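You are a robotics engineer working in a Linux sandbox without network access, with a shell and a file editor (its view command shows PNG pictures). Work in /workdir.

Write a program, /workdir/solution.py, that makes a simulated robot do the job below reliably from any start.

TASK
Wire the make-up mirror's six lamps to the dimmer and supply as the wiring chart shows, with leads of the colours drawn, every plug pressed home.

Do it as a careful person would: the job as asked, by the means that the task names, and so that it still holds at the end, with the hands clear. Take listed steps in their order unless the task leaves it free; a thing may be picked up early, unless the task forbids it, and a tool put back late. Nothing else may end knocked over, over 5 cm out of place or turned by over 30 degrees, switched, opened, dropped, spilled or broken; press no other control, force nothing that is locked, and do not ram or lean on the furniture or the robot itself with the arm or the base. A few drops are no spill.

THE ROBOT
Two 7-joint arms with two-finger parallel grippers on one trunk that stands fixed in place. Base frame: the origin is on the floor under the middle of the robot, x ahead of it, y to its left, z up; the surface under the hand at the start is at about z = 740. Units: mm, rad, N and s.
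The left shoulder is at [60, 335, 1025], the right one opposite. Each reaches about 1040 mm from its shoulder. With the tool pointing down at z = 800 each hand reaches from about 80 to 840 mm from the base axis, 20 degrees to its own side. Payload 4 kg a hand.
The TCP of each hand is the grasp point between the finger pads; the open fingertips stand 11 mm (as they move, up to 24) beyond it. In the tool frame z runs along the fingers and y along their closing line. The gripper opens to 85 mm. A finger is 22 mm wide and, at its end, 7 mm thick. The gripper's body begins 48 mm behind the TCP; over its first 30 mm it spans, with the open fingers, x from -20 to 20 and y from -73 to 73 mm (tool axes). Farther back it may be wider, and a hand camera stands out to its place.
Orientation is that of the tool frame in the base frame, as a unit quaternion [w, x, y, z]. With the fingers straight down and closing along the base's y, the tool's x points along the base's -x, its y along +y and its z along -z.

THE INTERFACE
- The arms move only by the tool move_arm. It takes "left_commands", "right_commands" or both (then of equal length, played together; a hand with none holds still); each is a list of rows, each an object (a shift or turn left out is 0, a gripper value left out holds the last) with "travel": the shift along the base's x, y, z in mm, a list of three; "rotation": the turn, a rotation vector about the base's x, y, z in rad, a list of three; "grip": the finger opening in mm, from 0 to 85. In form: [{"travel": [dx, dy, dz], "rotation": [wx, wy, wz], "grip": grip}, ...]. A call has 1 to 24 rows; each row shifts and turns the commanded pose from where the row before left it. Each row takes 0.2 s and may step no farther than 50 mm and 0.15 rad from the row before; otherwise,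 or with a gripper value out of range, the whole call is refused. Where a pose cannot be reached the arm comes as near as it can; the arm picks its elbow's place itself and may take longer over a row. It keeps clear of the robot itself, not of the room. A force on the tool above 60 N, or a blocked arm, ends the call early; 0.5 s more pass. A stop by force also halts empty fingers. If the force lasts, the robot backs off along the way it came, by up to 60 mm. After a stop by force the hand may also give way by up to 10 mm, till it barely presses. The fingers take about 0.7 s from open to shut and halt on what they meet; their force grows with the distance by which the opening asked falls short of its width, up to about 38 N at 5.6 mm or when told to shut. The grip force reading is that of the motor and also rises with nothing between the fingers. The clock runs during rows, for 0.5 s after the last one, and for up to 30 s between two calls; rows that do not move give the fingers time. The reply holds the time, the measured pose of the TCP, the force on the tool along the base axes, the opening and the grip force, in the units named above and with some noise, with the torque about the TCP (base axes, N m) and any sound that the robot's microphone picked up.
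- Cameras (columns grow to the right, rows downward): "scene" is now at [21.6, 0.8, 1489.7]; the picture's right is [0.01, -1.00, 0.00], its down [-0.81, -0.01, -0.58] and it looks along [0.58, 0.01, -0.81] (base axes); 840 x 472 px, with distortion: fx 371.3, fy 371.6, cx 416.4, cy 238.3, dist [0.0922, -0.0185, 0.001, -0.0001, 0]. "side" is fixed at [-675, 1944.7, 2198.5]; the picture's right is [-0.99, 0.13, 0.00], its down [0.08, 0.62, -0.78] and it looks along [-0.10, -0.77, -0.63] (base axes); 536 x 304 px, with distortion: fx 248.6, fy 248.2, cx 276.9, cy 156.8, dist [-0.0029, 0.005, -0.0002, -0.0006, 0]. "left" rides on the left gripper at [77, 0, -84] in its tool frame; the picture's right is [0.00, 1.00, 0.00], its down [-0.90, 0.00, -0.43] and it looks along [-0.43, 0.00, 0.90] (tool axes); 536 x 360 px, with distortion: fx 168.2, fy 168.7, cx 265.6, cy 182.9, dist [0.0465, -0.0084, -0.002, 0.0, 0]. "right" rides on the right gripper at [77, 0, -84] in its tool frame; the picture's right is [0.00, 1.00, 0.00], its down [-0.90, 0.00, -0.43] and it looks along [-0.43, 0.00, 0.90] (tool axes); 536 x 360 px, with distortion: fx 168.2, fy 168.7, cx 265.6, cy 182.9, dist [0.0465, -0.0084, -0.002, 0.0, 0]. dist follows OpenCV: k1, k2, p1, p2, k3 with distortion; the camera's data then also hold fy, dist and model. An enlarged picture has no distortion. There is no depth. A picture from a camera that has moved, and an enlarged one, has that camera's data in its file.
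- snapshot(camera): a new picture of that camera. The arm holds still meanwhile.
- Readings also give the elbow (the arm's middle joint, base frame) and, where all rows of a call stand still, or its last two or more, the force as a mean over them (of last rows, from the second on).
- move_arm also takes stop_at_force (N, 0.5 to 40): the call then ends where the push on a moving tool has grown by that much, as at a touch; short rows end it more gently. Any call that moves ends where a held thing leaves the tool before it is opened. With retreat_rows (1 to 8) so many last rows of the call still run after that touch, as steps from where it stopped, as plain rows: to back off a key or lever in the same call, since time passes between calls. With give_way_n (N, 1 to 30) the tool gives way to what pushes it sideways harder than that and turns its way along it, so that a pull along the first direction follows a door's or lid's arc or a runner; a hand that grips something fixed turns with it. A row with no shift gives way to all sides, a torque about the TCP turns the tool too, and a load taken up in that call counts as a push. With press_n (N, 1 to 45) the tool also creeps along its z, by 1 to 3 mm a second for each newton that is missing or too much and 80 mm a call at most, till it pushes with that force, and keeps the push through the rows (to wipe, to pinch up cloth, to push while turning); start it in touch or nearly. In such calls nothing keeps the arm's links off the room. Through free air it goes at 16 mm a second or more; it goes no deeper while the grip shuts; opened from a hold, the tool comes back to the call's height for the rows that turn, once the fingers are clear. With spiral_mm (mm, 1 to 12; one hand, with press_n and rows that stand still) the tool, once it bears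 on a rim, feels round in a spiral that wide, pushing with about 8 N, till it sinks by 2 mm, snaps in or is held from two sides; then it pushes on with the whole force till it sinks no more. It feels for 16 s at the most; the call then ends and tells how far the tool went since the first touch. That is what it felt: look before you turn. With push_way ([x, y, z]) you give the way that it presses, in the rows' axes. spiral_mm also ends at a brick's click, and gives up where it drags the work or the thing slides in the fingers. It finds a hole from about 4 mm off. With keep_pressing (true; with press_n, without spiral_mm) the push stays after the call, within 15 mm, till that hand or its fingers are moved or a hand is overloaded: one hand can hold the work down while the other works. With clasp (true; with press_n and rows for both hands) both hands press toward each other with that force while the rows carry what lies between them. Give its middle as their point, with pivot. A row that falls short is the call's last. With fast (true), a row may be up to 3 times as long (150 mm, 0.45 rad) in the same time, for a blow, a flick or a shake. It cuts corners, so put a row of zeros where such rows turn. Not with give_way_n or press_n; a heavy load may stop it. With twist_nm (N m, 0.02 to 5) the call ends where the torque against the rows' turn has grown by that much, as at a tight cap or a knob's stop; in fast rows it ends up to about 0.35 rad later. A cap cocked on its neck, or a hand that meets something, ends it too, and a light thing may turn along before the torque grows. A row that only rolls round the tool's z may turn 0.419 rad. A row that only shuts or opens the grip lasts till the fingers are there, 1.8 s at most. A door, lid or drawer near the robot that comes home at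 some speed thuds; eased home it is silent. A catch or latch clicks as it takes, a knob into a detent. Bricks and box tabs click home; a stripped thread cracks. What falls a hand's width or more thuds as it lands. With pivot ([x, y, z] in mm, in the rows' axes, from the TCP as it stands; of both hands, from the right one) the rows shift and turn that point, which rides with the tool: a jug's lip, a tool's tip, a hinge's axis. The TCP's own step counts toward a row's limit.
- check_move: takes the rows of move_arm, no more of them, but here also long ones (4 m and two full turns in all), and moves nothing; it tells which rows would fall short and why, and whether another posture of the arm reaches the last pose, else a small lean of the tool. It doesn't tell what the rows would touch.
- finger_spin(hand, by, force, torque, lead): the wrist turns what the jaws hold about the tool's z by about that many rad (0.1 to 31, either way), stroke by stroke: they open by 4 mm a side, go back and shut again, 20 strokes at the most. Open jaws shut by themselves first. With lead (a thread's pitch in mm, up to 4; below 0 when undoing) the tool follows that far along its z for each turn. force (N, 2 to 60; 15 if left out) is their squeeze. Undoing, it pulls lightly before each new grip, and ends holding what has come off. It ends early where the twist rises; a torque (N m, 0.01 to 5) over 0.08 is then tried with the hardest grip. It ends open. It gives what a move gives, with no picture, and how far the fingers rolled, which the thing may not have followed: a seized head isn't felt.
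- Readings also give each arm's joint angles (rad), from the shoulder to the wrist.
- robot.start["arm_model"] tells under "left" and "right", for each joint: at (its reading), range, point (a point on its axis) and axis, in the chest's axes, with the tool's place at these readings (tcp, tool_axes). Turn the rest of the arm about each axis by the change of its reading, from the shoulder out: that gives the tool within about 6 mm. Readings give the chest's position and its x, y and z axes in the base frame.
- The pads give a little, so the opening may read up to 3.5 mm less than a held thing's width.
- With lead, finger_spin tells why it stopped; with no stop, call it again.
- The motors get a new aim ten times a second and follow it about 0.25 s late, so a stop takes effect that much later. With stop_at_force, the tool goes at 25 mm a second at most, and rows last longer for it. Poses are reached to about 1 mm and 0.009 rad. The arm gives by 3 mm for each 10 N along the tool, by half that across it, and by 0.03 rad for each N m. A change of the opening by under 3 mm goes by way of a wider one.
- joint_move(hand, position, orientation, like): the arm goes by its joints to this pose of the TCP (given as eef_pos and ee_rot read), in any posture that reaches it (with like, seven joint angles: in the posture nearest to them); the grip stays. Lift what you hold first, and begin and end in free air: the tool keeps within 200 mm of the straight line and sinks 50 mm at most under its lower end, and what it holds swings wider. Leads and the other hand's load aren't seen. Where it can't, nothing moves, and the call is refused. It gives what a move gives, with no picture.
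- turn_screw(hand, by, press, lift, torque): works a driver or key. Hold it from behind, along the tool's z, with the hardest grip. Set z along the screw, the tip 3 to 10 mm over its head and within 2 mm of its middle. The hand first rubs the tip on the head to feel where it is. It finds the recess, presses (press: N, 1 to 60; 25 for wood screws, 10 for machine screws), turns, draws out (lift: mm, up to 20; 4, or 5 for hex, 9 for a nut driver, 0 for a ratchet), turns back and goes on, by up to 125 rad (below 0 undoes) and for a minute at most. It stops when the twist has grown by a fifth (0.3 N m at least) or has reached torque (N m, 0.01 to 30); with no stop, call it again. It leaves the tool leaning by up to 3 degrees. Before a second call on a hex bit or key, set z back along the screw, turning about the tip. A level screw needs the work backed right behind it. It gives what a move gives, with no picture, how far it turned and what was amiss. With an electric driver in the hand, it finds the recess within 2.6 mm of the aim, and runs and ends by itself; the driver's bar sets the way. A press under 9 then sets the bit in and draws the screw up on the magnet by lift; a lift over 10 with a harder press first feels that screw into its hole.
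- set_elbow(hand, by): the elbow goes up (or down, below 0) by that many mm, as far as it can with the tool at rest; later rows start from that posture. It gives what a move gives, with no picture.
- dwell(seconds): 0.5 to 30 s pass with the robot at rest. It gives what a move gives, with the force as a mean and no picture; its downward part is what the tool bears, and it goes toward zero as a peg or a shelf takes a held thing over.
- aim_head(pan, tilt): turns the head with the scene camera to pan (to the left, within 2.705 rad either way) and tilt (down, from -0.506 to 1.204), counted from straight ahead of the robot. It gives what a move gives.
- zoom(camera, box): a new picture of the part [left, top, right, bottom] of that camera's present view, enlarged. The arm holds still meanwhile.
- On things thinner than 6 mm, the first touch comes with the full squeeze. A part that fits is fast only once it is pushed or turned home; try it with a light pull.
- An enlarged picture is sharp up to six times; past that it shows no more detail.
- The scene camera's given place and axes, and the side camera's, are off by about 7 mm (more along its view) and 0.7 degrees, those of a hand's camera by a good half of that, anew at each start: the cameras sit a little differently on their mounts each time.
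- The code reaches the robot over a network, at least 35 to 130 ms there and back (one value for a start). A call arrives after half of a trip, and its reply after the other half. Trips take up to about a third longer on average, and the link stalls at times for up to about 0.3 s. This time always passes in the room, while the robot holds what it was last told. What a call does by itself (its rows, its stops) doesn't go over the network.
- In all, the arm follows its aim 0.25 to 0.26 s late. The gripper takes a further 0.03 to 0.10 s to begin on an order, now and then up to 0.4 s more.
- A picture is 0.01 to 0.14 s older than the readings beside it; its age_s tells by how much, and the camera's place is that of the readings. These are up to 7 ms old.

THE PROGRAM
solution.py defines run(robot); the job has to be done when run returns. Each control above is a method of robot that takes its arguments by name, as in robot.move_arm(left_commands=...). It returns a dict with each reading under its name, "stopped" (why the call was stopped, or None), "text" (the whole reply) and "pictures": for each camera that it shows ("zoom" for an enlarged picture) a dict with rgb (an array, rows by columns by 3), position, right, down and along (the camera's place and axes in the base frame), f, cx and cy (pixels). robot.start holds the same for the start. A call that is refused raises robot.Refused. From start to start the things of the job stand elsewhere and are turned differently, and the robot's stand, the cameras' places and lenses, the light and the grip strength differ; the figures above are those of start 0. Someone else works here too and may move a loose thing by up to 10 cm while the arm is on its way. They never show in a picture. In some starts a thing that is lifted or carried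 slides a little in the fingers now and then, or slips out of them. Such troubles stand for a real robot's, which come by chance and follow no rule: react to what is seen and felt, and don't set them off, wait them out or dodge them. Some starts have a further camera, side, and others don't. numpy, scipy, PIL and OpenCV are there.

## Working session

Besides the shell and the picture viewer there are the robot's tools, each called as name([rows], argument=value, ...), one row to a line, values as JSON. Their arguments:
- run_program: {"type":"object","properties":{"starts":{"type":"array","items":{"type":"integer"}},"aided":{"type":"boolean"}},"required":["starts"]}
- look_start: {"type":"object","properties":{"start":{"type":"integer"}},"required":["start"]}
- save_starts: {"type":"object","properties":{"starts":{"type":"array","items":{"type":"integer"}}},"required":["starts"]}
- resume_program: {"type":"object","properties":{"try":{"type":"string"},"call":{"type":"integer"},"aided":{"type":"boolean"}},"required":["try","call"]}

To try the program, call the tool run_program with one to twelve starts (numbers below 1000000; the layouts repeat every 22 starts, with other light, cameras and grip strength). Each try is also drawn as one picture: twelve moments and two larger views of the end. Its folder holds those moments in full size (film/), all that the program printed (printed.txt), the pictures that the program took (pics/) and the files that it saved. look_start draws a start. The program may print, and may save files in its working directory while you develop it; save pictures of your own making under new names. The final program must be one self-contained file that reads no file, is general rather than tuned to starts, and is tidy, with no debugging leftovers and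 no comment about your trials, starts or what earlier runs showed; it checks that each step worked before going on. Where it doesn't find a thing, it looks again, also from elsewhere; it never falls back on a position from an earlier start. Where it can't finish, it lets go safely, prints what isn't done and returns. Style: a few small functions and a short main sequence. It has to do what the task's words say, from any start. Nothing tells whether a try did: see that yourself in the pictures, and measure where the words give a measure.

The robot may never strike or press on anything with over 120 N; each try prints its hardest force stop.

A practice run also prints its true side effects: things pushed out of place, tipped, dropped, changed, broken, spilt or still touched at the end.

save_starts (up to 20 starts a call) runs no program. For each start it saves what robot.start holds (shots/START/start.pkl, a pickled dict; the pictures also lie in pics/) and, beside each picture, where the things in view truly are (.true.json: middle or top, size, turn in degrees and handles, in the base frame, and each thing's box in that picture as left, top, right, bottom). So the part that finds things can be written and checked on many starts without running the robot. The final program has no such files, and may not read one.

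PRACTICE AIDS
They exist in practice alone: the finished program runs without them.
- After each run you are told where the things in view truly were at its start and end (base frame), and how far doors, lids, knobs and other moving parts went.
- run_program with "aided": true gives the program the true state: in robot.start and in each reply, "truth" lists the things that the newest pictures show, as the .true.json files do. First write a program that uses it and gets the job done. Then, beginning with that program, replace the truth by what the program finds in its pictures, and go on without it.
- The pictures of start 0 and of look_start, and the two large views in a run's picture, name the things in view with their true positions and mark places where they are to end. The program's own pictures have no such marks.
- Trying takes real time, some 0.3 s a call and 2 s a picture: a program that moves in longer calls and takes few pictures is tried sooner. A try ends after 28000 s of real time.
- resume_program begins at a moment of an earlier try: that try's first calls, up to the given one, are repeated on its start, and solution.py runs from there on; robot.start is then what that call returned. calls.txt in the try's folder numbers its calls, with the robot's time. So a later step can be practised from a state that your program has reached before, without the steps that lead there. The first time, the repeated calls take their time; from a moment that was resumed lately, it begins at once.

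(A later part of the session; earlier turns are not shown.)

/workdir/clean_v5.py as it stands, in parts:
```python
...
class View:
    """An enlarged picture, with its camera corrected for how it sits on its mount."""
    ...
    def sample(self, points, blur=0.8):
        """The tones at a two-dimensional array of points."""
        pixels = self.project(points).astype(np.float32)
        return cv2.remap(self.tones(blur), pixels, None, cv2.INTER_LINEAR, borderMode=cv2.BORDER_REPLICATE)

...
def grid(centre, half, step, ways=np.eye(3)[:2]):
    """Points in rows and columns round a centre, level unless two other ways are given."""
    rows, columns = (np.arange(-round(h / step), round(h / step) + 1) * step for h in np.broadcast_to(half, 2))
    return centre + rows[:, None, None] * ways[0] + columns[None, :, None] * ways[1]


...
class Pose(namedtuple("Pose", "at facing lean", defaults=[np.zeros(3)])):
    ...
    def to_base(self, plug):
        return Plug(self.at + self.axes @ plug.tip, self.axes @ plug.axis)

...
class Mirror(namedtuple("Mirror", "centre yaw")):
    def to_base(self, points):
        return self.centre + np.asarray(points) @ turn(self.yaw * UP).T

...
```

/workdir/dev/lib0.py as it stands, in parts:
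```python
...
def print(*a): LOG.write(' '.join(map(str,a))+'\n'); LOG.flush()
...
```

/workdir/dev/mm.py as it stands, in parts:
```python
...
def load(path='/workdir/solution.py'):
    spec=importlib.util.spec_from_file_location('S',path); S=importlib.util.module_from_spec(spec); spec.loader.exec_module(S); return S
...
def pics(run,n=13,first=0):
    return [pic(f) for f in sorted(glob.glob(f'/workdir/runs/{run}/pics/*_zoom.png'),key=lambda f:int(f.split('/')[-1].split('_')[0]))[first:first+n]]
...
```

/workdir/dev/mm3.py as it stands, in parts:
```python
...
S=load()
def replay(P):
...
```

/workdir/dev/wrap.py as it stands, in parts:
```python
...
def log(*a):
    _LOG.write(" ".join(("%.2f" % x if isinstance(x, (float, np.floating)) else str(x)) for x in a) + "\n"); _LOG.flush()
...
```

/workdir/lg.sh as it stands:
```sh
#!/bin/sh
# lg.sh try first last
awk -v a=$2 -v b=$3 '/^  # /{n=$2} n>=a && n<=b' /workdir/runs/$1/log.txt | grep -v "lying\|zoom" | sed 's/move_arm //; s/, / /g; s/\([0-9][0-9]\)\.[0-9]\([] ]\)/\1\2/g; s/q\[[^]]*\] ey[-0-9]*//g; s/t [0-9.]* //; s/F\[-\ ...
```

run_program(starts=[112,120,114,235,231,232,207,201,217,208,256,243], aided=true)

```text
start 112: the program ran to its end; ended at 859 s after 497 calls; force stops 0; side effects: none; picture: runs/047_start112/film.png
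truly, at the start (base frame, mm): red link lead middle [784.0, 400.0, 743.0]; red barrel plug middle [736.0, 341.0, 745.0], turned -28.0 degrees; red barrel plug middle [777.0, 324.0, 745.0], turned 166.0 degrees; blue link lead middle [664.0, 444.0, 742.0]; blue barrel plug middle [631.0, 354.0, 745.0], turned -7.0 degrees; blue barrel plug middle [675.0, 349.0, 745.0], turned 172.0 degrees; white link lead middle [494.0, 413.0, 743.0]; white barrel plug middle [491.0, 341.0, 745.0], turned 11.0 degrees; white barrel plug middle [534.0, 353.0, 745.0], turned -159.0 degrees; white link lead middle [387.0, -297.0, 743.0]; white barrel plug middle [382.0, -226.0, 745.0], turned -10.0 degrees; white barrel plug middle [424.0, -237.0, 745.0], turned 161.0 degrees; white link lead middle [544.0, -372.0, 743.0]; white barrel plug middle [527.0, -303.0, 745.0], turned 0.0 degrees; white barrel plug middle [571.0, -306.0, 745.0], turned 171.0 degrees; white link lead middle [665.0, -384.0, 743.0]
truly, at the end (base frame, mm): red link lead middle [690.0, 223.0, 855.0]; red barrel plug middle [708.0, 225.0, 786.0], turned 157.0 degrees; red barrel plug middle [648.0, 225.0, 786.0], turned -135.0 degrees; blue link lead middle [654.0, -166.0, 820.0]; blue barrel plug middle [548.0, -195.0, 786.0], turned 96.0 degrees; blue barrel plug middle [748.0, -195.0, 786.0], turned -122.0 degrees; white link lead middle [765.0, 37.0, 849.0]; white barrel plug middle [748.0, 55.0, 786.0], turned 164.0 degrees; white barrel plug middle [748.0, 10.0, 786.0], turned -177.0 degrees; white link lead middle [762.0, -98.0, 850.0]; white barrel plug middle [748.0, -115.0, 786.0], turned -165.0 degrees; white barrel plug middle [748.0, -70.0, 786.0], turned 151.0 degrees; white link lead middle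 [561.0, 24.0, 849.0]; white barrel plug middle [548.0, 9.0, 786.0], turned -163.0 degrees; white barrel plug middle [548.0, 55.0, 786.0], turned 151.0 degrees; white link lead middle [553.0, -110.0, 841.0]
All seven leads are plugged in.

start 120: the program ran to its end; ended at 754 s after 419 calls; force stops 0; side effects: none; picture: runs/047_start120/film.png
truly, at the start (base frame, mm): red link lead middle [691.0, 516.0, 743.0]; red barrel plug middle [676.0, 441.0, 745.0], turned 0.0 degrees; red barrel plug middle [720.0, 445.0, 745.0], turned -166.0 degrees; blue link lead middle [562.0, 544.0, 742.0]; blue barrel plug middle [568.0, 449.0, 745.0], turned 17.0 degrees; blue barrel plug middle [610.0, 462.0, 745.0], turned -162.0 degrees; white link lead middle [517.0, 472.0, 743.0]; white barrel plug middle [467.0, 421.0, 745.0], turned -30.0 degrees; white barrel plug middle [507.0, 401.0, 745.0], turned 160.0 degrees; white link lead middle [351.0, -209.0, 743.0]; white barrel plug middle [351.0, -137.0, 745.0], turned -14.0 degrees; white barrel plug middle [393.0, -151.0, 745.0], turned 156.0 degrees; white link lead middle [478.0, -233.0, 743.0]; white barrel plug middle [464.0, -163.0, 745.0], turned -3.0 degrees; white barrel plug middle [508.0, -168.0, 745.0], turned 168.0 degrees; white link lead middle [585.0, -238.0, 743.0]
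truly, at the end (base frame, mm): red link lead middle [638.0, 325.0, 855.0]; red barrel plug middle [658.0, 325.0, 786.0], turned 163.0 degrees; red barrel plug middle [598.0, 324.0, 786.0], turned -138.0 degrees; blue link lead middle [605.0, -65.0, 831.0]; blue barrel plug middle [498.0, -95.0, 786.0], turned 107.0 degrees; blue barrel plug middle [698.0, -95.0, 786.0], turned -133.0 degrees; white link lead middle [715.0, 138.0, 849.0]; white barrel plug middle [698.0, 155.0, 786.0], turned 165.0 degrees; white barrel plug middle [698.0, 110.0, 786.0], turned -174.0 degrees; white link lead middle [712.0, 2.0, 851.0]; white barrel plug middle [698.0, -15.0, 786.0], turned -164.0 degrees; white barrel plug middle [698.0, 30.0, 786.0], turned 152.0 degrees; white link lead middle [511.0, 126.0, 849.0]; white barrel plug middle [498.0, 110.0, 786.0], turned -166.0 degrees; white barrel plug middle [498.0, 155.0, 786.0], turned 152.0 degrees; white link lead middle [508.0, -3.0, 848.0]
All seven leads are plugged in.

start 114: the program ran to its end; ended at 844 s after 490 calls; force stops 0; side effects: none; picture: runs/047_start114/film.png
truly, at the start (base frame, mm): red link lead middle [787.0, 277.0, 743.0]; red barrel plug middle [744.0, 214.0, 745.0], turned -23.0 degrees; red barrel plug middle [786.0, 201.0, 745.0], turned 170.0 degrees; blue link lead middle [634.0, 338.0, 742.0]; blue barrel plug middle [613.0, 244.0, 745.0], turned 1.0 degrees; blue barrel plug middle [657.0, 245.0, 745.0], turned 180.0 degrees; white link lead middle [428.0, 233.0, 743.0]; white barrel plug middle [430.0, 162.0, 745.0], turned 16.0 degrees; white barrel plug middle [472.0, 177.0, 745.0], turned -154.0 degrees; white link lead middle [475.0, -397.0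, 743.0]; white barrel plug middle [439.0, -336.0, 745.0], turned 17.0 degrees; white barrel plug middle [481.0, -326.0, 745.0], turned -173.0 degrees; white link lead middle [547.0, -438.0, 743.0]; white barrel plug middle [534.0, -368.0, 745.0], turned -3.0 degrees; white barrel plug middle [577.0, -373.0, 745.0], turned 168.0 degrees; white link lead middle [695.0, -469.0, 743.0]
truly, at the end (base frame, mm): red link lead middle [689.0, 126.0, 855.0]; red barrel plug middle [708.0, 126.0, 786.0], turned 161.0 degrees; red barrel plug middle [648.0, 125.0, 786.0], turned -138.0 degrees; blue link lead middle [654.0, -264.0, 826.0]; blue barrel plug middle [548.0, -295.0, 786.0], turned 113.0 degrees; blue barrel plug middle [748.0, -295.0, 786.0], turned -120.0 degrees; white link lead middle [763.0, -64.0, 850.0]; white barrel plug middle [748.0, -44.0, 786.0], turned 166.0 degrees; white barrel plug middle [748.0, -90.0, 786.0], turned 170.0 degrees; white link lead middle [763.0, -197.0, 850.0]; white barrel plug middle [748.0, -215.0, 786.0], turned -161.0 degrees; white barrel plug middle [748.0, -169.0, 786.0], turned 155.0 degrees; white link lead middle [562.0, -76.0, 849.0]; white barrel plug middle [548.0, -90.0, 786.0], turned -164.0 degrees; white barrel plug middle [548.0, -45.0, 786.0], turned 150.0 degrees; white link lead middle [561.0, -201.0, 847.0]
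Setback from dimmer OUT to 1 IN: stopped in row 20 (right hand): the held thing left the tool; the commanded pose is now the measured one
All seven leads are plugged in.

start 235: the program ran to its end; ended at 771 s after 423 calls; force stops 0; side effects: none; picture: runs/047_start235/film.png
truly, at the start (base frame, mm): red link lead middle [736.0, 485.0, 743.0]; red barrel plug middle [738.0, 409.0, 745.0], turned 12.0 degrees; red barrel plug middle [780.0, 422.0, 745.0], turned -154.0 degrees; blue link lead middle [645.0, 485.0, 742.0]; blue barrel plug middle [574.0, 421.0, 745.0], turned -34.0 degrees; blue barrel plug middle [610.0, 396.0, 745.0], turned 145.0 degrees; white link lead middle [383.0, 374.0, 743.0]; white barrel plug middle [381.0, 302.0, 745.0], turned 12.0 degrees; white barrel plug middle [423.0, 315.0, 745.0], turned -158.0 degrees; white link lead middle [374.0, -237.0, 743.0]; white barrel plug middle [389.0, -167.0, 745.0], turned -26.0 degrees; white barrel plug middle [427.0, -189.0, 745.0], turned 145.0 degrees; white link lead middle [572.0, -244.0, 743.0]; white barrel plug middle [538.0, -181.0, 745.0], turned 15.0 degrees; white barrel plug middle [581.0, -173.0, 745.0], turned -174.0 degrees; white link lead middle [677.0, -291.0, 743.0]
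truly, at the end (base frame, mm): red link lead middle [616.0, 352.0, 841.0]; red barrel plug middle [598.0, 325.0, 786.0], turned -75.0 degrees; red barrel plug middle [658.0, 325.0, 786.0], turned 76.0 degrees; blue link lead middle [603.0, -66.0, 824.0]; blue barrel plug middle [498.0, -95.0, 786.0], turned 103.0 degrees; blue barrel plug middle [698.0, -95.0, 786.0], turned -118.0 degrees; white link lead middle [711.0, 13.0, 851.0]; white barrel plug middle [698.0, 30.0, 786.0], turned 165.0 degrees; white barrel plug middle [698.0, -15.0, 786.0], turned -150.0 degrees; white link lead middle [711.0, 125.0, 850.0]; white barrel plug middle [698.0, 110.0, 786.0], turned 166.0 degrees; white barrel plug middle [698.0, 156.0, 786.0], turned 149.0 degrees; white link lead middle [511.0, 126.0, 850.0]; white barrel plug middle [498.0, 110.0, 786.0], turned -163.0 degrees; white barrel plug middle [498.0, 156.0, 786.0], turned 157.0 degrees; white link lead middle [509.0, -1.0, 850.0]
All seven leads are plugged in.

start 231: the program ran to its end; ended at 770 s after 435 calls; force stops 0; side effects: none; picture: runs/047_start231/film.png
truly, at the start (base frame, mm): red link lead middle [793.0, 363.0, 743.0]; red barrel plug middle [801.0, 287.0, 745.0], turned 17.0 degrees; red barrel plug middle [841.0, 304.0, 745.0], turned -150.0 degrees; blue link lead middle [568.0, 471.0, 742.0]; blue barrel plug middle [589.0, 378.0, 745.0], turned 26.0 degrees; blue barrel plug middle [628.0, 397.0, 745.0], turned -155.0 degrees; white link lead middle [500.0, 442.0, 743.0]; white barrel plug middle [471.0, 377.0, 745.0], turned -11.0 degrees; white barrel plug middle [514.0, 372.0, 745.0], turned 179.0 degrees; white link lead middle [334.0, -211.0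, 743.0]; white barrel plug middle [331.0, -140.0, 745.0], turned -11.0 degrees; white barrel plug middle [374.0, -152.0, 745.0], turned 159.0 degrees; white link lead middle [543.0, -318.0, 743.0]; white barrel plug middle [514.0, -253.0, 745.0], turned 10.0 degrees; white barrel plug middle [558.0, -248.0, 745.0], turned -179.0 degrees; white link lead middle [636.0, -325.0, 743.0]
truly, at the end (base frame, mm): red link lead middle [642.0, 273.0, 854.0]; red barrel plug middle [658.0, 275.0, 786.0], turned 160.0 degrees; red barrel plug middle [598.0, 275.0, 786.0], turned -140.0 degrees; blue link lead middle [604.0, -116.0, 823.0]; blue barrel plug middle [498.0, -145.0, 786.0], turned 104.0 degrees; blue barrel plug middle [698.0, -145.0, 786.0], turned -125.0 degrees; white link lead middle [717.0, 88.0, 848.0]; white barrel plug middle [698.0, 105.0, 786.0], turned 164.0 degrees; white barrel plug middle [698.0, 60.0, 786.0], turned -169.0 degrees; white link lead middle [713.0, -49.0, 850.0]; white barrel plug middle [698.0, -65.0, 786.0], turned -165.0 degrees; white barrel plug middle [698.0, -20.0, 786.0], turned 144.0 degrees; white link lead middle [512.0, 74.0, 849.0]; white barrel plug middle [498.0, 59.0, 786.0], turned -163.0 degrees; white barrel plug middle [498.0, 105.0, 786.0], turned 150.0 degrees; white link lead middle [509.0, -53.0, 849.0]
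All seven leads are plugged in.

start 232: the program ran to its end; ended at 816 s after 451 calls; force stops 0; side effects: none; picture: runs/047_start232/film.png
truly, at the start (base frame, mm): red link lead middle [762.0, 440.0, 743.0]; red barrel plug middle [737.0, 368.0, 745.0], turned -8.0 degrees; red barrel plug middle [781.0, 366.0, 745.0], turned -175.0 degrees; blue link lead middle [668.0, 448.0, 742.0]; blue barrel plug middle [626.0, 361.0, 745.0], turned -12.0 degrees; blue barrel plug middle [669.0, 352.0, 745.0], turned 167.0 degrees; white link lead middle [546.0, 422.0, 743.0]; white barrel plug middle [531.0, 352.0, 745.0], turned 1.0 degrees; white barrel plug middle [575.0, 356.0, 745.0], turned -169.0 degrees; white link lead middle [440.0, -168.0, 743.0]; white barrel plug middle [395.0, -113.0, 745.0], turned 26.0 degrees; white barrel plug middle [436.0, -97.0, 745.0], turned -164.0 degrees; white link lead middle [637.0, -301.0, 743.0]; white barrel plug middle [589.0, -249.0, 745.0], turned 29.0 degrees; white barrel plug middle [629.0, -230.0, 745.0], turned -161.0 degrees; white link lead middle [711.0, -289.0, 743.0]
truly, at the end (base frame, mm): red link lead middle [687.0, 276.0, 855.0]; red barrel plug middle [708.0, 275.0, 786.0], turned 163.0 degrees; red barrel plug middle [648.0, 275.0, 786.0], turned -139.0 degrees; blue link lead middle [656.0, -115.0, 829.0]; blue barrel plug middle [549.0, -145.0, 786.0], turned 103.0 degrees; blue barrel plug middle [748.0, -145.0, 786.0], turned -121.0 degrees; white link lead middle [765.0, 87.0, 849.0]; white barrel plug middle [748.0, 106.0, 786.0], turned 164.0 degrees; white barrel plug middle [748.0, 60.0, 786.0], turned -171.0 degrees; white link lead middle [761.0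, -48.0, 851.0]; white barrel plug middle [748.0, -65.0, 786.0], turned -162.0 degrees; white barrel plug middle [748.0, -19.0, 786.0], turned 143.0 degrees; white link lead middle [562.0, 75.0, 849.0]; white barrel plug middle [548.0, 60.0, 786.0], turned -164.0 degrees; white barrel plug middle [548.0, 106.0, 786.0], turned 147.0 degrees; white link lead middle [560.0, -49.0, 850.0]
Setback from dimmer OUT to 1 IN: the fingers didn't shut on the plug
All seven leads are plugged in.

start 207: the program ran to its end; ended at 767 s after 426 calls; force stops 0; side effects: none; picture: runs/047_start207/film.png
truly, at the start (base frame, mm): red link lead middle [801.0, 280.0, 743.0]; red barrel plug middle [758.0, 217.0, 745.0], turned -24.0 degrees; red barrel plug middle [800.0, 203.0, 745.0], turned 170.0 degrees; blue link lead middle [668.0, 316.0, 742.0]; blue barrel plug middle [627.0, 230.0, 745.0], turned -12.0 degrees; blue barrel plug middle [670.0, 220.0, 745.0], turned 167.0 degrees; white link lead middle [432.0, 253.0, 743.0]; white barrel plug middle [429.0, 181.0, 745.0], turned 11.0 degrees; white barrel plug middle [471.0, 193.0, 745.0], turned -159.0 degrees; white link lead middle [458.0, -422.0, 743.0]; white barrel plug middle [444.0, -352.0, 745.0], turned -2.0 degrees; white barrel plug middle [487.0, -357.0, 745.0], turned 169.0 degrees; white link lead middle [598.0, -435.0, 743.0]; white barrel plug middle [580.0, -366.0, 745.0], turned 1.0 degrees; white barrel plug middle [624.0, -369.0, 745.0], turned 172.0 degrees; white link lead middle [661.0, -476.0, 743.0]
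truly, at the end (base frame, mm): red link lead middle [689.0, 127.0, 854.0]; red barrel plug middle [708.0, 125.0, 786.0], turned 162.0 degrees; red barrel plug middle [648.0, 125.0, 786.0], turned -107.0 degrees; blue link lead middle [654.0, -264.0, 826.0]; blue barrel plug middle [548.0, -295.0, 786.0], turned 112.0 degrees; blue barrel plug middle [748.0, -295.0, 786.0], turned -120.0 degrees; white link lead middle [763.0, -64.0, 850.0]; white barrel plug middle [748.0, -45.0, 786.0], turned 166.0 degrees; white barrel plug middle [748.0, -90.0, 786.0], turned 177.0 degrees; white link lead middle [763.0, -198.0, 850.0]; white barrel plug middle [748.0, -215.0, 786.0], turned -165.0 degrees; white barrel plug middle [748.0, -170.0, 786.0], turned 159.0 degrees; white link lead middle [561.0, -76.0, 848.0]; white barrel plug middle [548.0, -90.0, 786.0], turned -164.0 degrees; white barrel plug middle [548.0, -45.0, 786.0], turned 154.0 degrees; white link lead middle [558.0, -198.0, 850.0]
All seven leads are plugged in.

start 201: the program ran to its end; ended at 809 s after 465 calls; force stops 0; side effects: none; picture: runs/047_start201/film.png
truly, at the start (base frame, mm): red link lead middle [825.0, 347.0, 743.0]; red barrel plug middle [808.0, 273.0, 745.0], turned -2.0 degrees; red barrel plug middle [852.0, 276.0, 745.0], turned -168.0 degrees; blue link lead middle [575.0, 488.0, 742.0]; blue barrel plug middle [549.0, 396.0, 745.0], turned -2.0 degrees; blue barrel plug middle [593.0, 394.0, 745.0], turned 177.0 degrees; white link lead middle [409.0, 428.0, 743.0]; white barrel plug middle [413.0, 356.0, 745.0], turned 16.0 degrees; white barrel plug middle [454.0, 372.0, 745.0], turned -154.0 degrees; white link lead middle [396.0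, -216.0, 743.0]; white barrel plug middle [341.0, -171.0, 745.0], turned 37.0 degrees; white barrel plug middle [378.0, -147.0, 745.0], turned -153.0 degrees; white link lead middle [505.0, -294.0, 743.0]; white barrel plug middle [493.0, -224.0, 745.0], turned -4.0 degrees; white barrel plug middle [536.0, -230.0, 745.0], turned 167.0 degrees; white link lead middle [634.0, -291.0, 743.0]
truly, at the end (base frame, mm): red link lead middle [640.0, 278.0, 855.0]; red barrel plug middle [658.0, 276.0, 786.0], turned 165.0 degrees; red barrel plug middle [598.0, 275.0, 786.0], turned -159.0 degrees; blue link lead middle [605.0, -116.0, 826.0]; blue barrel plug middle [499.0, -145.0, 786.0], turned 103.0 degrees; blue barrel plug middle [698.0, -145.0, 786.0], turned -124.0 degrees; white link lead middle [715.0, 89.0, 849.0]; white barrel plug middle [698.0, 106.0, 786.0], turned 166.0 degrees; white barrel plug middle [698.0, 60.0, 786.0], turned 177.0 degrees; white link lead middle [711.0, -47.0, 851.0]; white barrel plug middle [698.0, -65.0, 786.0], turned -164.0 degrees; white barrel plug middle [698.0, -20.0, 786.0], turned 151.0 degrees; white link lead middle [512.0, 68.0, 844.0]; white barrel plug middle [498.0, 60.0, 786.0], turned -163.0 degrees; white barrel plug middle [498.0, 105.0, 786.0], turned 150.0 degrees; white link lead middle [512.0, -48.0, 849.0]
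All seven leads are plugged in.

start 217: the program ran to its end; ended at 811 s after 462 calls; force stops 0; side effects: none; picture: runs/047_start217/film.png
truly, at the start (base frame, mm): red link lead middle [738.0, 535.0, 743.0]; red barrel plug middle [701.0, 468.0, 745.0], turned -18.0 degrees; red barrel plug middle [744.0, 459.0, 745.0], turned 176.0 degrees; blue link lead middle [607.0, 517.0, 742.0]; blue barrel plug middle [605.0, 422.0, 745.0], turned 12.0 degrees; blue barrel plug middle [648.0, 431.0, 745.0], turned -169.0 degrees; white link lead middle [521.0, 518.0, 743.0]; white barrel plug middle [504.0, 449.0, 745.0], turned 0.0 degrees; white barrel plug middle [548.0, 452.0, 745.0], turned -170.0 degrees; white link lead middle [439.0, -119.0, 743.0]; white barrel plug middle [382.0, -76.0, 745.0], turned 39.0 degrees; white barrel plug middle [418.0, -51.0, 745.0], turned -150.0 degrees; white link lead middle [572.0, -250.0, 743.0]; white barrel plug middle [579.0, -178.0, 745.0], turned -19.0 degrees; white barrel plug middle [619.0, -196.0, 745.0], turned 151.0 degrees; white link lead middle [696.0, -268.0, 743.0]
truly, at the end (base frame, mm): red link lead middle [668.0, 351.0, 843.0]; red barrel plug middle [648.0, 325.0, 786.0], turned -83.0 degrees; red barrel plug middle [708.0, 325.0, 786.0], turned 72.0 degrees; blue link lead middle [644.0, -113.0, 845.0]; blue barrel plug middle [748.0, -95.0, 786.0], turned -90.0 degrees; blue barrel plug middle [548.0, -95.0, 786.0], turned 74.0 degrees; white link lead middle [766.0, 137.0, 849.0]; white barrel plug middle [748.0, 155.0, 786.0], turned 163.0 degrees; white barrel plug middle [748.0, 110.0, 786.0], turned -177.0 degrees; white link lead middle [759.0, 3.0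, 852.0]; white barrel plug middle [748.0, -15.0, 786.0], turned -166.0 degrees; white barrel plug middle [748.0, 31.0, 786.0], turned 156.0 degrees; white link lead middle [562.0, 125.0, 849.0]; white barrel plug middle [548.0, 110.0, 786.0], turned -163.0 degrees; white barrel plug middle [548.0, 155.0, 786.0], turned 150.0 degrees; white link lead middle [559.0, -4.0, 848.0]
All seven leads are plugged in.

start 208: the program ran to its end; ended at 944 s after 510 calls; force stops 0; side effects: none; picture: runs/047_start208/film.png
truly, at the start (base frame, mm): red link lead middle [691.0, 515.0, 743.0]; red barrel plug middle [676.0, 441.0, 745.0], turned 0.0 degrees; red barrel plug middle [720.0, 445.0, 745.0], turned -166.0 degrees; blue link lead middle [562.0, 544.0, 742.0]; blue barrel plug middle [568.0, 448.0, 745.0], turned 17.0 degrees; blue barrel plug middle [610.0, 461.0, 745.0], turned -162.0 degrees; white link lead middle [517.0, 472.0, 743.0]; white barrel plug middle [467.0, 420.0, 745.0], turned -30.0 degrees; white barrel plug middle [507.0, 401.0, 745.0], turned 160.0 degrees; white link lead middle [350.0, -209.0, 743.0]; white barrel plug middle [351.0, -137.0, 745.0], turned -14.0 degrees; white barrel plug middle [393.0, -151.0, 745.0], turned 156.0 degrees; white link lead middle [478.0, -233.0, 743.0]; white barrel plug middle [464.0, -163.0, 745.0], turned -3.0 degrees; white barrel plug middle [508.0, -168.0, 745.0], turned 168.0 degrees; white link lead middle [585.0, -238.0, 743.0]
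truly, at the end (base frame, mm): red link lead middle [639.0, 326.0, 855.0]; red barrel plug middle [658.0, 325.0, 786.0], turned 160.0 degrees; red barrel plug middle [598.0, 325.0, 786.0], turned -139.0 degrees; blue link lead middle [595.0, -114.0, 843.0]; blue barrel plug middle [698.0, -95.0, 786.0], turned -96.0 degrees; blue barrel plug middle [498.0, -95.0, 786.0], turned 74.0 degrees; white link lead middle [695.0, 139.0, 853.0]; white barrel plug middle [698.0, 110.0, 786.0], turned -97.0 degrees; white barrel plug middle [698.0, 156.0, 786.0], turned 71.0 degrees; white link lead middle [711.0, 2.0, 851.0]; white barrel plug middle [698.0, -15.0, 786.0], turned -164.0 degrees; white barrel plug middle [698.0, 30.0, 786.0], turned 154.0 degrees; white link lead middle [487.0, 131.0, 852.0]; white barrel plug middle [498.0, 155.0, 786.0], turned 59.0 degrees; white barrel plug middle [498.0, 110.0, 786.0], turned -64.0 degrees; white link lead middle [508.0, -3.0, 849.0]
All seven leads are plugged in.

start 256: the program ran to its end; ended at 815 s after 472 calls; force stops 0; side effects: none; picture: runs/047_start256/film.png
truly, at the start (base frame, mm): red link lead middle [784.0, 308.0, 743.0]; red barrel plug middle [746.0, 242.0, 745.0], turned -19.0 degrees; red barrel plug middle [789.0, 232.0, 745.0], turned 175.0 degrees; blue link lead middle [585.0, 341.0, 742.0]; blue barrel plug middle [561.0, 248.0, 745.0], turned -1.0 degrees; blue barrel plug middle [605.0, 247.0, 745.0], turned 178.0 degrees; white link lead middle [411.0, 290.0, 743.0]; white barrel plug middle [401.0, 220.0, 745.0], turned 5.0 degrees; white barrel plug middle [445.0, 227.0, 745.0], turned -165.0 degrees; white link lead middle [418.0, -397.0, 743.0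]; white barrel plug middle [369.0, -345.0, 745.0], turned 30.0 degrees; white barrel plug middle [409.0, -326.0, 745.0], turned -160.0 degrees; white link lead middle [476.0, -426.0, 743.0]; white barrel plug middle [475.0, -354.0, 745.0], turned -13.0 degrees; white barrel plug middle [517.0, -367.0, 745.0], turned 157.0 degrees; white link lead middle [634.0, -391.0, 743.0]
truly, at the end (base frame, mm): red link lead middle [638.0, 177.0, 856.0]; red barrel plug middle [658.0, 176.0, 786.0], turned 165.0 degrees; red barrel plug middle [598.0, 175.0, 786.0], turned -140.0 degrees; blue link lead middle [604.0, -217.0, 824.0]; blue barrel plug middle [498.0, -245.0, 786.0], turned 100.0 degrees; blue barrel plug middle [698.0, -245.0, 786.0], turned -120.0 degrees; white link lead middle [716.0, -12.0, 849.0]; white barrel plug middle [698.0, 6.0, 786.0], turned 164.0 degrees; white barrel plug middle [698.0, -39.0, 786.0], turned 176.0 degrees; white link lead middle [688.0, -145.0, 852.0]; white barrel plug middle [698.0, -120.0, 786.0], turned 49.0 degrees; white barrel plug middle [698.0, -165.0, 786.0], turned -51.0 degrees; white link lead middle [513.0, -25.0, 849.0]; white barrel plug middle [498.0, -40.0, 786.0], turned -153.0 degrees; white barrel plug middle [498.0, 5.0, 786.0], turned 137.0 degrees; white link lead middle [482.0, -142.0, 850.0]
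Setback from 5 IN to 4 OUT: stopped in row 7 (right hand): the held thing left the tool; the commanded pose is now the measured one
Setback from 1 OUT to 2 IN: stopped in row 8 (right hand): the held thing left the tool; the commanded pose is now the measured one
All seven leads are plugged in.

start 243: the program ran to its end; ended at 750 s after 431 calls; force stops 0; side effects: none; picture: runs/047_start243/film.png
truly, at the start (base frame, mm): red link lead middle [823.0, 344.0, 743.0]; red barrel plug middle [775.0, 284.0, 745.0], turned -27.0 degrees; red barrel plug middle [816.0, 268.0, 745.0], turned 166.0 degrees; blue link lead middle [633.0, 431.0, 742.0]; blue barrel plug middle [615.0, 337.0, 745.0], turned 3.0 degrees; blue barrel plug middle [659.0, 339.0, 745.0], turned -178.0 degrees; white link lead middle [472.0, 391.0, 743.0]; white barrel plug middle [462.0, 320.0, 745.0], turned 6.0 degrees; white barrel plug middle [505.0, 328.0, 745.0], turned -164.0 degrees; white link lead middle [412.0, -265.0, 743.0]; white barrel plug middle [379.0, -201.0, 745.0], turned 13.0 degrees; white barrel plug middle [423.0, -194.0, 745.0], turned -176.0 degrees; white link lead middle [551.0, -338.0, 743.0]; white barrel plug middle [527.0, -270.0, 745.0], turned 6.0 degrees; white barrel plug middle [571.0, -269.0, 745.0], turned 176.0 degrees; white link lead middle [621.0, -392.0, 743.0]
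truly, at the end (base frame, mm): red link lead middle [639.0, 225.0, 855.0]; red barrel plug middle [658.0, 225.0, 786.0], turned 162.0 degrees; red barrel plug middle [598.0, 225.0, 786.0], turned -140.0 degrees; blue link lead middle [605.0, -167.0, 829.0]; blue barrel plug middle [498.0, -195.0, 786.0], turned 103.0 degrees; blue barrel plug middle [698.0, -195.0, 786.0], turned -118.0 degrees; white link lead middle [716.0, 38.0, 848.0]; white barrel plug middle [698.0, 56.0, 786.0], turned 165.0 degrees; white barrel plug middle [698.0, 10.0, 786.0], turned -165.0 degrees; white link lead middle [712.0, -98.0, 851.0]; white barrel plug middle [698.0, -115.0, 786.0], turned -164.0 degrees; white barrel plug middle [698.0, -70.0, 786.0], turned 150.0 degrees; white link lead middle [510.0, 25.0, 850.0]; white barrel plug middle [498.0, 10.0, 786.0], turned -164.0 degrees; white barrel plug middle [498.0, 55.0, 786.0], turned 151.0 degrees; white link lead middle [508.0, -101.0, 850.0]
All seven leads are plugged in.
```

```bash
cd /workdir; cat > dev/ev3.py <<'E'
import sys,glob,re
for d in sorted(glob.glob(f'/workdir/runs/{sys.argv[1]}_*')):
    print('==',d.split('/')[-1],end=' ')
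    last='';n=0
    for l in open(d+'/log.txt'):
        l=re.sub(r' +',' ',l.strip())
        if l.startswith('#'):
            n=l.split()[1]
            m=re.search(r"leant[^N]*N|left the tool|blocked|thud",l)
            if m: print(f'\n  {n}',m.group(0),end='')
        elif l.startswith('hanging'): last=l
        elif l.startswith('LEAD'): print('L',end=' ')
        elif l.startswith('MISS'): print(f'\n  {n} MISS',last[8:-6],end=' ')
        elif l.startswith('SETBACK'): print(f'\n  {n}',l[:60],end=' ')
        elif l.startswith('pressed') and 'False' in l: print(f'\n  {n}',l,end=' ')
        elif l.startswith('home') and (float(l.split()[1])<0.36 or float(l.split()[2])>2.5): print(f'\n  {n}',l,end=' ')
    print()
E
python3 dev/ev3.py 047; python3 dev/w2.py 047 | cut -c1-120
```

```text
== 047_start112 L L L L 
  230 MISS [-16.18 26.5 12.77] [ 0.11 -0.51 0.85] 0.32 0.42 L 
  306 MISS [-21.23 38.8 5.94] [-0.56 -0.81 0.16] 0.31 0.34 
  324 MISS [ 2.44 -8.47 0.16] [-0.27 0.01 0.96] 0.69 0.58 L L 
== 047_start114 L L L L L L L 
  380 thud
  380 SETBACK stopped in row 20 (right hand): the held thing left  
  403 MISS [-30.67 57.82 44.1 ] [0.7 0.63 0.33] 0.25 0.26 
  408 MISS [43.32 55.93 16.04] [-0.08 0.38 0.92] 0.27 0.22 
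== 047_start120 L L L L L L L 
== 047_start201 L L L L L L L 
  428 home 0.64 3.10 L 
== 047_start207 L L L L L L L 
== 047_start208 L L L L L L L 
== 047_start217 L L L L L L L 
  453 home 0.34 -0.31 
== 047_start231 L L L L L L L 
== 047_start232 L L L L L L L 
  375 SETBACK the fingers didn't shut on the plug 
== 047_start235 L L L L L L L 
== 047_start243 L L L L L L L 
== 047_start256 L 
  46 left the tool
  46 SETBACK stopped in row 7 (right hand): the held thing left t L L 
  171 left the tool
  171 SETBACK stopped in row 8 (right hand): the held thing left t L L L L 
047_start112 646 -30 -: e261#32 w271 | 5 IN: e235#64 w235 | 6 IN: e265#89 w271 | 1 OUT: e251#172 w271 | 2 OUT: e272#195 
047_start114 647 -130 -: e288#19 w327 | 5 IN: e317#84 w261 | 6 IN: e371#85 w347 | 1 OUT: e353#172 w309 | 2 OUT: e355#209
047_start120 599 70 -: e160#18 w134 | 5 IN: e164#59 w171 | 6 IN: e175#98 w184 | 1 OUT: e160#135 w171 | 2 OUT: e170#212 w
047_start201 599 21 -: e194#19 w214 | 5 IN: e216#54 w224 | 6 IN: e211#100 w183 | 1 OUT: e208#155 w220 | 2 OUT: e209#208 
047_start207 648 -131 -: e279#19 w357 | 5 IN: e315#82 w263 | 6 IN: e375#83 w378 | 1 OUT: e355#167 w329 | 2 OUT: e367#205
047_start208 597 71 -: e161#30 w145 | 5 IN: e155#74 w133 | 6 IN: e168#109 w176 | 1 OUT: e161#161 w133 | 2 OUT: e156#244 
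047_start217 648 71 -: e165#4 w170 | 5 IN: e175#30 w183 | 6 IN: e162#88 w170 | 1 OUT: e155#177 w170 | 2 OUT: e173#203 w1
047_start231 600 20 -: e206#18 w204 | 5 IN: e205#60 w222 | 6 IN: e214#86 w191 | 1 OUT: e210#156 w210 | 2 OUT: e203#210 w
047_start232 647 20 -: e203#19 w203 | 5 IN: e225#59 w203 | 6 IN: e211#99 w221 | 1 OUT: e201#171 w203 | 2 OUT: e226#195 w
047_start235 597 70 -: e163#3 w171 | 5 IN: e170#44 w177 | 6 IN: e161#82 w166 | 1 OUT: e166#160 w184 | 2 OUT: e157#204 w1
047_start243 597 -31 -: e201#18 w260 | 5 IN: e264#43 w238 | 6 IN: e263#83 w261 | 1 OUT: e258#152 w272 | 2 OUT: e257#207 
047_start256 598 -81 -: e236#20 w310 | 5 IN: e307#44 w239 | 6 IN: e325#102 w335 | 1 OUT: e309#187 w270 | 2 OUT: e297#245
```

```bash
cd /workdir; ./lg.sh 047_start232 362 395 200; echo; ./lg.sh 047_start114 366 381 200; for d in runs/047_*; do echo $(basename $d) $(grep choose $d/log.txt | awk '{print $2, $3, $(NF-1), $NF";"}'); done | cut -c1-330
```

```text
 choose 44.21 Grasp(hand='right' plug=Plug(tip=array([ 807.58 -197.28 746.12]) axis=array([ 0.38 -0.93 0. ])) flip=1 lean=np.float64(0.3839724354387525))
 # 366 R [417 -333 1018] w50 
 # 367 R [785 -223 957] w50 
 # 368 R [784 -220 822] w50 
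 # 370 R [784 -220 822] w22 
 # 371 R [801 -219 781] w22 
 # 372 R [800 -219 780] w22 
 # 373 R [804 -218 769] F[-0.3 0.1 2.3] w22 {'stop_at_force': 12} 
 # 374 R [805 -217 772] F[-1.2 0.4 5.5] w0.1 
 # 375 R [805 -218 771] w23 
SETBACK the fingers didn't shut on the plug
 # 376 R [787 -220 809] w23 
 # 377 R [786 -221 942] w23 
 # 378 L [399 469 1019] w24 R [420 -334 1022] w23 
 choose 65.44 Grasp(hand='right' plug=Plug(tip=array([ 847.69 -181.66 746.12]) axis=array([ 0.43 -0.9 0. ])) flip=-1 lean=np.float64(0.3839724354387525))
 # 383 R [420 -334 1022] w49 
 # 384 R [825 -207 955] w49 
 # 385 R [826 -205 824] w49 
 # 387 R [826 -205 824] w21 
 # 388 R [840 -203 779] w21 
 # 389 R [842 -203 782] w21 
 # 390 R [847 -201 769] F[-0.1 -0.4 2.9] w21 {'stop_at_force': 12} 
 # 391 R [847 -201 767] w10 
 # 392 R [773 -216 1114] w10 
 # 393 R [396 -215 1115] w10 
 # 394 L [399 470 1019] w70 
 # 395 L [434 146 919] w70 R [396 -73 1073] w10 

 choose 44.72 Grasp(hand='right' plug=Plug(tip=array([ 811.33 -377.69 746.25]) axis=array([ 0.38 -0.93 0. ])) flip=1 lean=np.float64(0.3839724354387525))
 # 369 R [421 -336 1022] w50 
 # 370 R [789 -395 954] w50 
 # 371 R [787 -391 824] w50 
 # 373 R [787 -391 824] w22 
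 # 374 R [803 -397 782] w22 
 # 375 R [808 -396 769] w22 {'stop_at_force': 12} 
 # 376 R [808 -396 769] F[-0.6 1.1 3.0] w9.5 
 # 377 R [779 -396 1113] w9.5 
 # 378 R [397 -395 1114] w9.5 
 # 379 L [400 469 1019] w70 
 # 380 L [432 161 923] w70 R [396 -99 1078] w0.0 ['heard: thud thud' 'stopped in row 20 (right hand): the held thing left the tool; the commanded pose is now the measured one']
SETBACK stopped in row 20 (right hand): the held thing left the tool; the commanded pose is now the measured one
 # 381 R [396 -100 1079] w24 
047_start112 2.42 Grasp(hand='right', flip=1, lean=np.float64(0.0)); 3.34 Grasp(hand='left', flip=1, lean=np.float64(0.0)); 3.69 Grasp(hand='right', flip=1, lean=np.float64(0.0)); 5.21 Grasp(hand='right', flip=1, lean=np.float64(0.0)); 5.78 Grasp(hand='left', flip=1, lean=np.float64(0.0)); 65.96 Grasp(hand='left', flip=1, lean=n
047_start114 2.82 Grasp(hand='right', flip=1, lean=np.float64(0.0)); 3.10 Grasp(hand='left', flip=1, lean=np.float64(0.0)); 3.77 Grasp(hand='right', flip=1, lean=np.float64(0.0)); 5.09 Grasp(hand='right', flip=1, lean=np.float64(0.0)); 4.61 Grasp(hand='left', flip=1, lean=np.float64(0.0)); 7.94 Grasp(hand='left', flip=1, lean=np
047_start120 2.56 Grasp(hand='right', flip=1, lean=np.float64(0.0)); 3.21 Grasp(hand='left', flip=1, lean=np.float64(0.0)); 3.44 Grasp(hand='right', flip=1, lean=np.float64(0.0)); 4.36 Grasp(hand='right', flip=1, lean=np.float64(0.0)); 5.30 Grasp(hand='left', flip=1, lean=np.float64(0.0)); 5.29 Grasp(hand='left', flip=1, lean=np
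047_start201 2.31 Grasp(hand='right', flip=1, lean=np.float64(0.0)); 2.58 Grasp(hand='left', flip=1, lean=np.float64(0.0)); 3.52 Grasp(hand='right', flip=1, lean=np.float64(0.0)); 4.61 Grasp(hand='right', flip=1, lean=np.float64(0.0)); 3.95 Grasp(hand='left', flip=1, lean=np.float64(0.0)); 59.50 Grasp(hand='left', flip=1, lean=n
047_start207 2.88 Grasp(hand='right', flip=1, lean=np.float64(0.0)); 3.04 Grasp(hand='left', flip=1, lean=np.float64(0.0)); 4.23 Grasp(hand='right', flip=1, lean=np.float64(0.0)); 6.80 Grasp(hand='right', flip=1, lean=np.float64(0.0)); 4.79 Grasp(hand='left', flip=1, lean=np.float64(0.0)); 6.10 Grasp(hand='left', flip=1, lean=np
047_start208 2.55 Grasp(hand='right', flip=1, lean=np.float64(0.0)); 3.54 Grasp(hand='left', flip=1, lean=np.float64(0.0)); 4.50 Grasp(hand='right', flip=1, lean=np.float64(0.0)); 4.35 Grasp(hand='right', flip=1, lean=np.float64(0.0)); 4.66 Grasp(hand='left', flip=1, lean=np.float64(0.0)); 5.27 Grasp(hand='left', flip=1, lean=np
047_start217 3.18 Grasp(hand='right', flip=1, lean=np.float64(0.0)); 3.63 Grasp(hand='left', flip=1, lean=np.float64(0.0)); 4.45 Grasp(hand='right', flip=1, lean=np.float64(0.0)); 5.34 Grasp(hand='right', flip=1, lean=np.float64(0.0)); 8.11 Grasp(hand='left', flip=1, lean=np.float64(0.0)); 5.98 Grasp(hand='left', flip=1, lean=np
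047_start231 2.39 Grasp(hand='right', flip=1, lean=np.float64(0.0)); 3.18 Grasp(hand='left', flip=1, lean=np.float64(0.0)); 3.66 Grasp(hand='right', flip=1, lean=np.float64(0.0)); 4.71 Grasp(hand='right', flip=1, lean=np.float64(0.0)); 5.39 Grasp(hand='left', flip=1, lean=np.float64(0.0)); 63.84 Grasp(hand='left', flip=1, lean=n
047_start232 3.04 Grasp(hand='right', flip=1, lean=np.float64(0.0)); 3.73 Grasp(hand='left', flip=1, lean=np.float64(0.0)); 4.38 Grasp(hand='right', flip=1, lean=np.float64(0.0)); 5.22 Grasp(hand='right', flip=1, lean=np.float64(0.0)); 4.68 Grasp(hand='left', flip=1, lean=np.float64(0.0)); 5.78 Grasp(hand='left', flip=1, lean=np
047_start235 2.26 Grasp(hand='left', flip=1, lean=np.float64(0.0)); 2.72 Grasp(hand='right', flip=1, lean=np.float64(0.0)); 4.04 Grasp(hand='right', flip=1, lean=np.float64(0.0)); 4.74 Grasp(hand='right', flip=1, lean=np.float64(0.0)); 4.23 Grasp(hand='left', flip=1, lean=np.float64(0.0)); 14.29 Grasp(hand='left', flip=1, lean=n
047_start243 2.49 Grasp(hand='right', flip=1, lean=np.float64(0.0)); 3.06 Grasp(hand='left', flip=1, lean=np.float64(0.0)); 3.74 Grasp(hand='right', flip=1, lean=np.float64(0.0)); 4.49 Grasp(hand='right', flip=1, lean=np.float64(0.0)); 5.36 Grasp(hand='left', flip=1, lean=np.float64(0.0)); 31.04 Grasp(hand='left', flip=1, lean=n
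047_start256 2.16 Grasp(hand='right', flip=1, lean=np.float64(0.0)); 2.54 Grasp(hand='right', flip=1, lean=np.float64(0.0)); 2.63 Grasp(hand='left', flip=1, lean=np.float64(0.0)); 3.20 Grasp(hand='right', flip=1, lean=np.float64(0.0)); 3.07 Grasp(hand='right', flip=1, lean=np.float64(0.0)); 5.75 Grasp(hand='right', flip=1, lean=
```

```bash
cd /workdir; python3 - <<'E'
import json
t=json.load(open('shots/12/pics/000_scene.true.json'))['things']
print(sorted({x['name'] for x in t}))
for s in range(22):
    t=json.load(open(f'shots/{s}/pics/000_scene.true.json'))['things']
    o=[x for x in t if 'plug' not in x['name'] and 'lead' not in x['name']]
    if s==12:
        for x in o: print({k:v for k,v in x.items() if k!='box'})
E
for d in runs/047_*; do echo $(basename $d) $(grep choose $d/log.txt | tail -2 | sed 's/Grasp(hand=//; s/plug=Plug(tip=array(//; s/axis=array(//; s/lean=np.float64(\(....\)[0-9]*/\1/; s/[(),]//g'); done | cut -c1-200
```

```text
['blue barrel plug', 'blue link lead', 'red barrel plug', 'red link lead', 'white barrel plug', 'white link lead']
047_start112 choose 5.77 'left' [727.65 321.27 746.02] [0.35 0.94 0. ] flip=1 0.0 choose 22.75 'right' [ 782.93 -241.75 746.02] [ 0.55 -0.83 0. ] flip=1 0.27
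047_start114 choose 5.50 'right' [399.13 -48.17 746.25] [0.67 0.74 0. ] flip=1 0.0 choose 118.47 'left' [441.9 -61.49 746.25] [-0.13 -0.99 0. ] flip=-1 0.0
047_start120 choose 5.29 'left' [680.09 419.59 744.69] [-0.07 1. 0. ] flip=1 0.0 choose 30.50 'right' [ 756.45 -132.45 744.69] [-0.13 -0.99 0. ] flip=1 0.38
047_start201 choose 59.50 'left' [810.44 252.78 744.83] [-0.06 1. 0. ] flip=1 0.38 choose 6.68 'right' [ 710.2 -203.71 744.83] [ 0.13 -0.99 0. ] flip=1 0.0
047_start207 choose 6.10 'left' [751.64 195.1 745.36] [0.29 0.96 0. ] flip=1 0.0 choose 18.07 'right' [ 790.99 -374.22 745.36] [ 0.1 -0.99 0. ] flip=1 0.20
047_start208 choose 5.27 'left' [678.34 421.06 745.96] [-0.1 0.99 0. ] flip=1 0.0 choose 28.77 'right' [ 753.85 -130.69 745.96] [-0.1 -0.99 0. ] flip=1 0.27
047_start217 choose 5.98 'left' [739.89 439.19 745.53] [0.21 0.98 0. ] flip=1 0.0 choose 54.10 'right' [ 841.41 -161.04 745.53] [ 0.31 -0.95 0. ] flip=1 0.38
047_start231 choose 63.84 'left' [810.23 267.02 745.17] [-0.38 0.93 0. ] flip=1 0.38 choose 11.57 'right' [ 741.41 -218.39 745.17] [-0.28 -0.96 0. ] flip=1 0.13
047_start232 choose 44.21 'right' [ 807.58 -197.28 746.12] [ 0.38 -0.93 0. ] flip=1 0.38 choose 65.44 'right' [ 847.69 -181.66 746.12] [ 0.43 -0.9 0. ] flip=-1 0.38
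047_start235 choose 14.29 'left' [784.56 402.02 745.96] [-0.28 0.96 0. ] flip=1 0.06 choose 40.63 'right' [ 755.79 -184.7 745.96] [ 0.41 -0.91 0. ] flip=1 0.38
047_start243 choose 31.04 'left' [767.29 263.23 745.81] [0.38 0.93 0. ] flip=1 0.06 choose 6.46 'right' [ 716.16 -252.77 745.81] [-0.5 -0.87 0. ] flip=1 0.0
047_start256 choose 25.13 'left' [740.83 220.84 745.77] [0.19 0.98 0. ] flip=1 0.13 choose 54.44 'right' [ 792.84 -296.57 745.77] [ 0.21 -0.98 0. ] flip=1 0.38
```

```bash
cd /workdir/dev; cat > ch.py <<'E'
import sys,pickle
runs=sys.argv[1:]; sys.argv=sys.argv[:1]
import mm; _l=mm.load; mm.load=lambda p='/workdir/clean_v5.py':_l(p)
from mm3 import *
from PIL import ImageDraw
cal={}
if os.path.exists('cal22.pkl'): cal=pickle.load(open('cal22.pkl','rb'))
tiles=[]
for run in runs:
    run=os.path.basename(run); P=pics(run)
    if run not in cal:
        m,miss,ns,rig=replay(P); cal[run]=(tuple(m),rig.mounts)
    m,mounts=S.Mirror(*cal[run][0]),cal[run][1]
    v=S.View(P[0],mounts['scene'])
    g=S.grid(np.array([190,0,-34.3]),(130,400),2,np.array([[-1,0,0],[0,-1,0]]))
    im=Image.fromarray(np.uint8(np.clip(np.exp(v.sample(m.to_base(g),0.5))-20,0,255))); d=ImageDraw.Draw(im)
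    for y in (-290,290): d.line([(400-y)/2,50,(400-y)/2,90],fill=(255,0,0))
    d.line([0,(320-176)/2,20,(320-176)/2],fill=(255,0,0)); d.text((2,2),run[-3:],fill=(255,255,0))
    tiles.append(np.array(im))
pickle.dump(cal,open('cal22.pkl','wb'))
while len(tiles)%4: tiles.append(tiles[0]*0)
Image.fromarray(np.vstack([np.hstack(tiles[i:i+4]) for i in range(0,len(tiles),4)])).save('../v/a.png')
E
python3 ch.py ../runs/040_* ../runs/041_*
```

```text
(no output)
```

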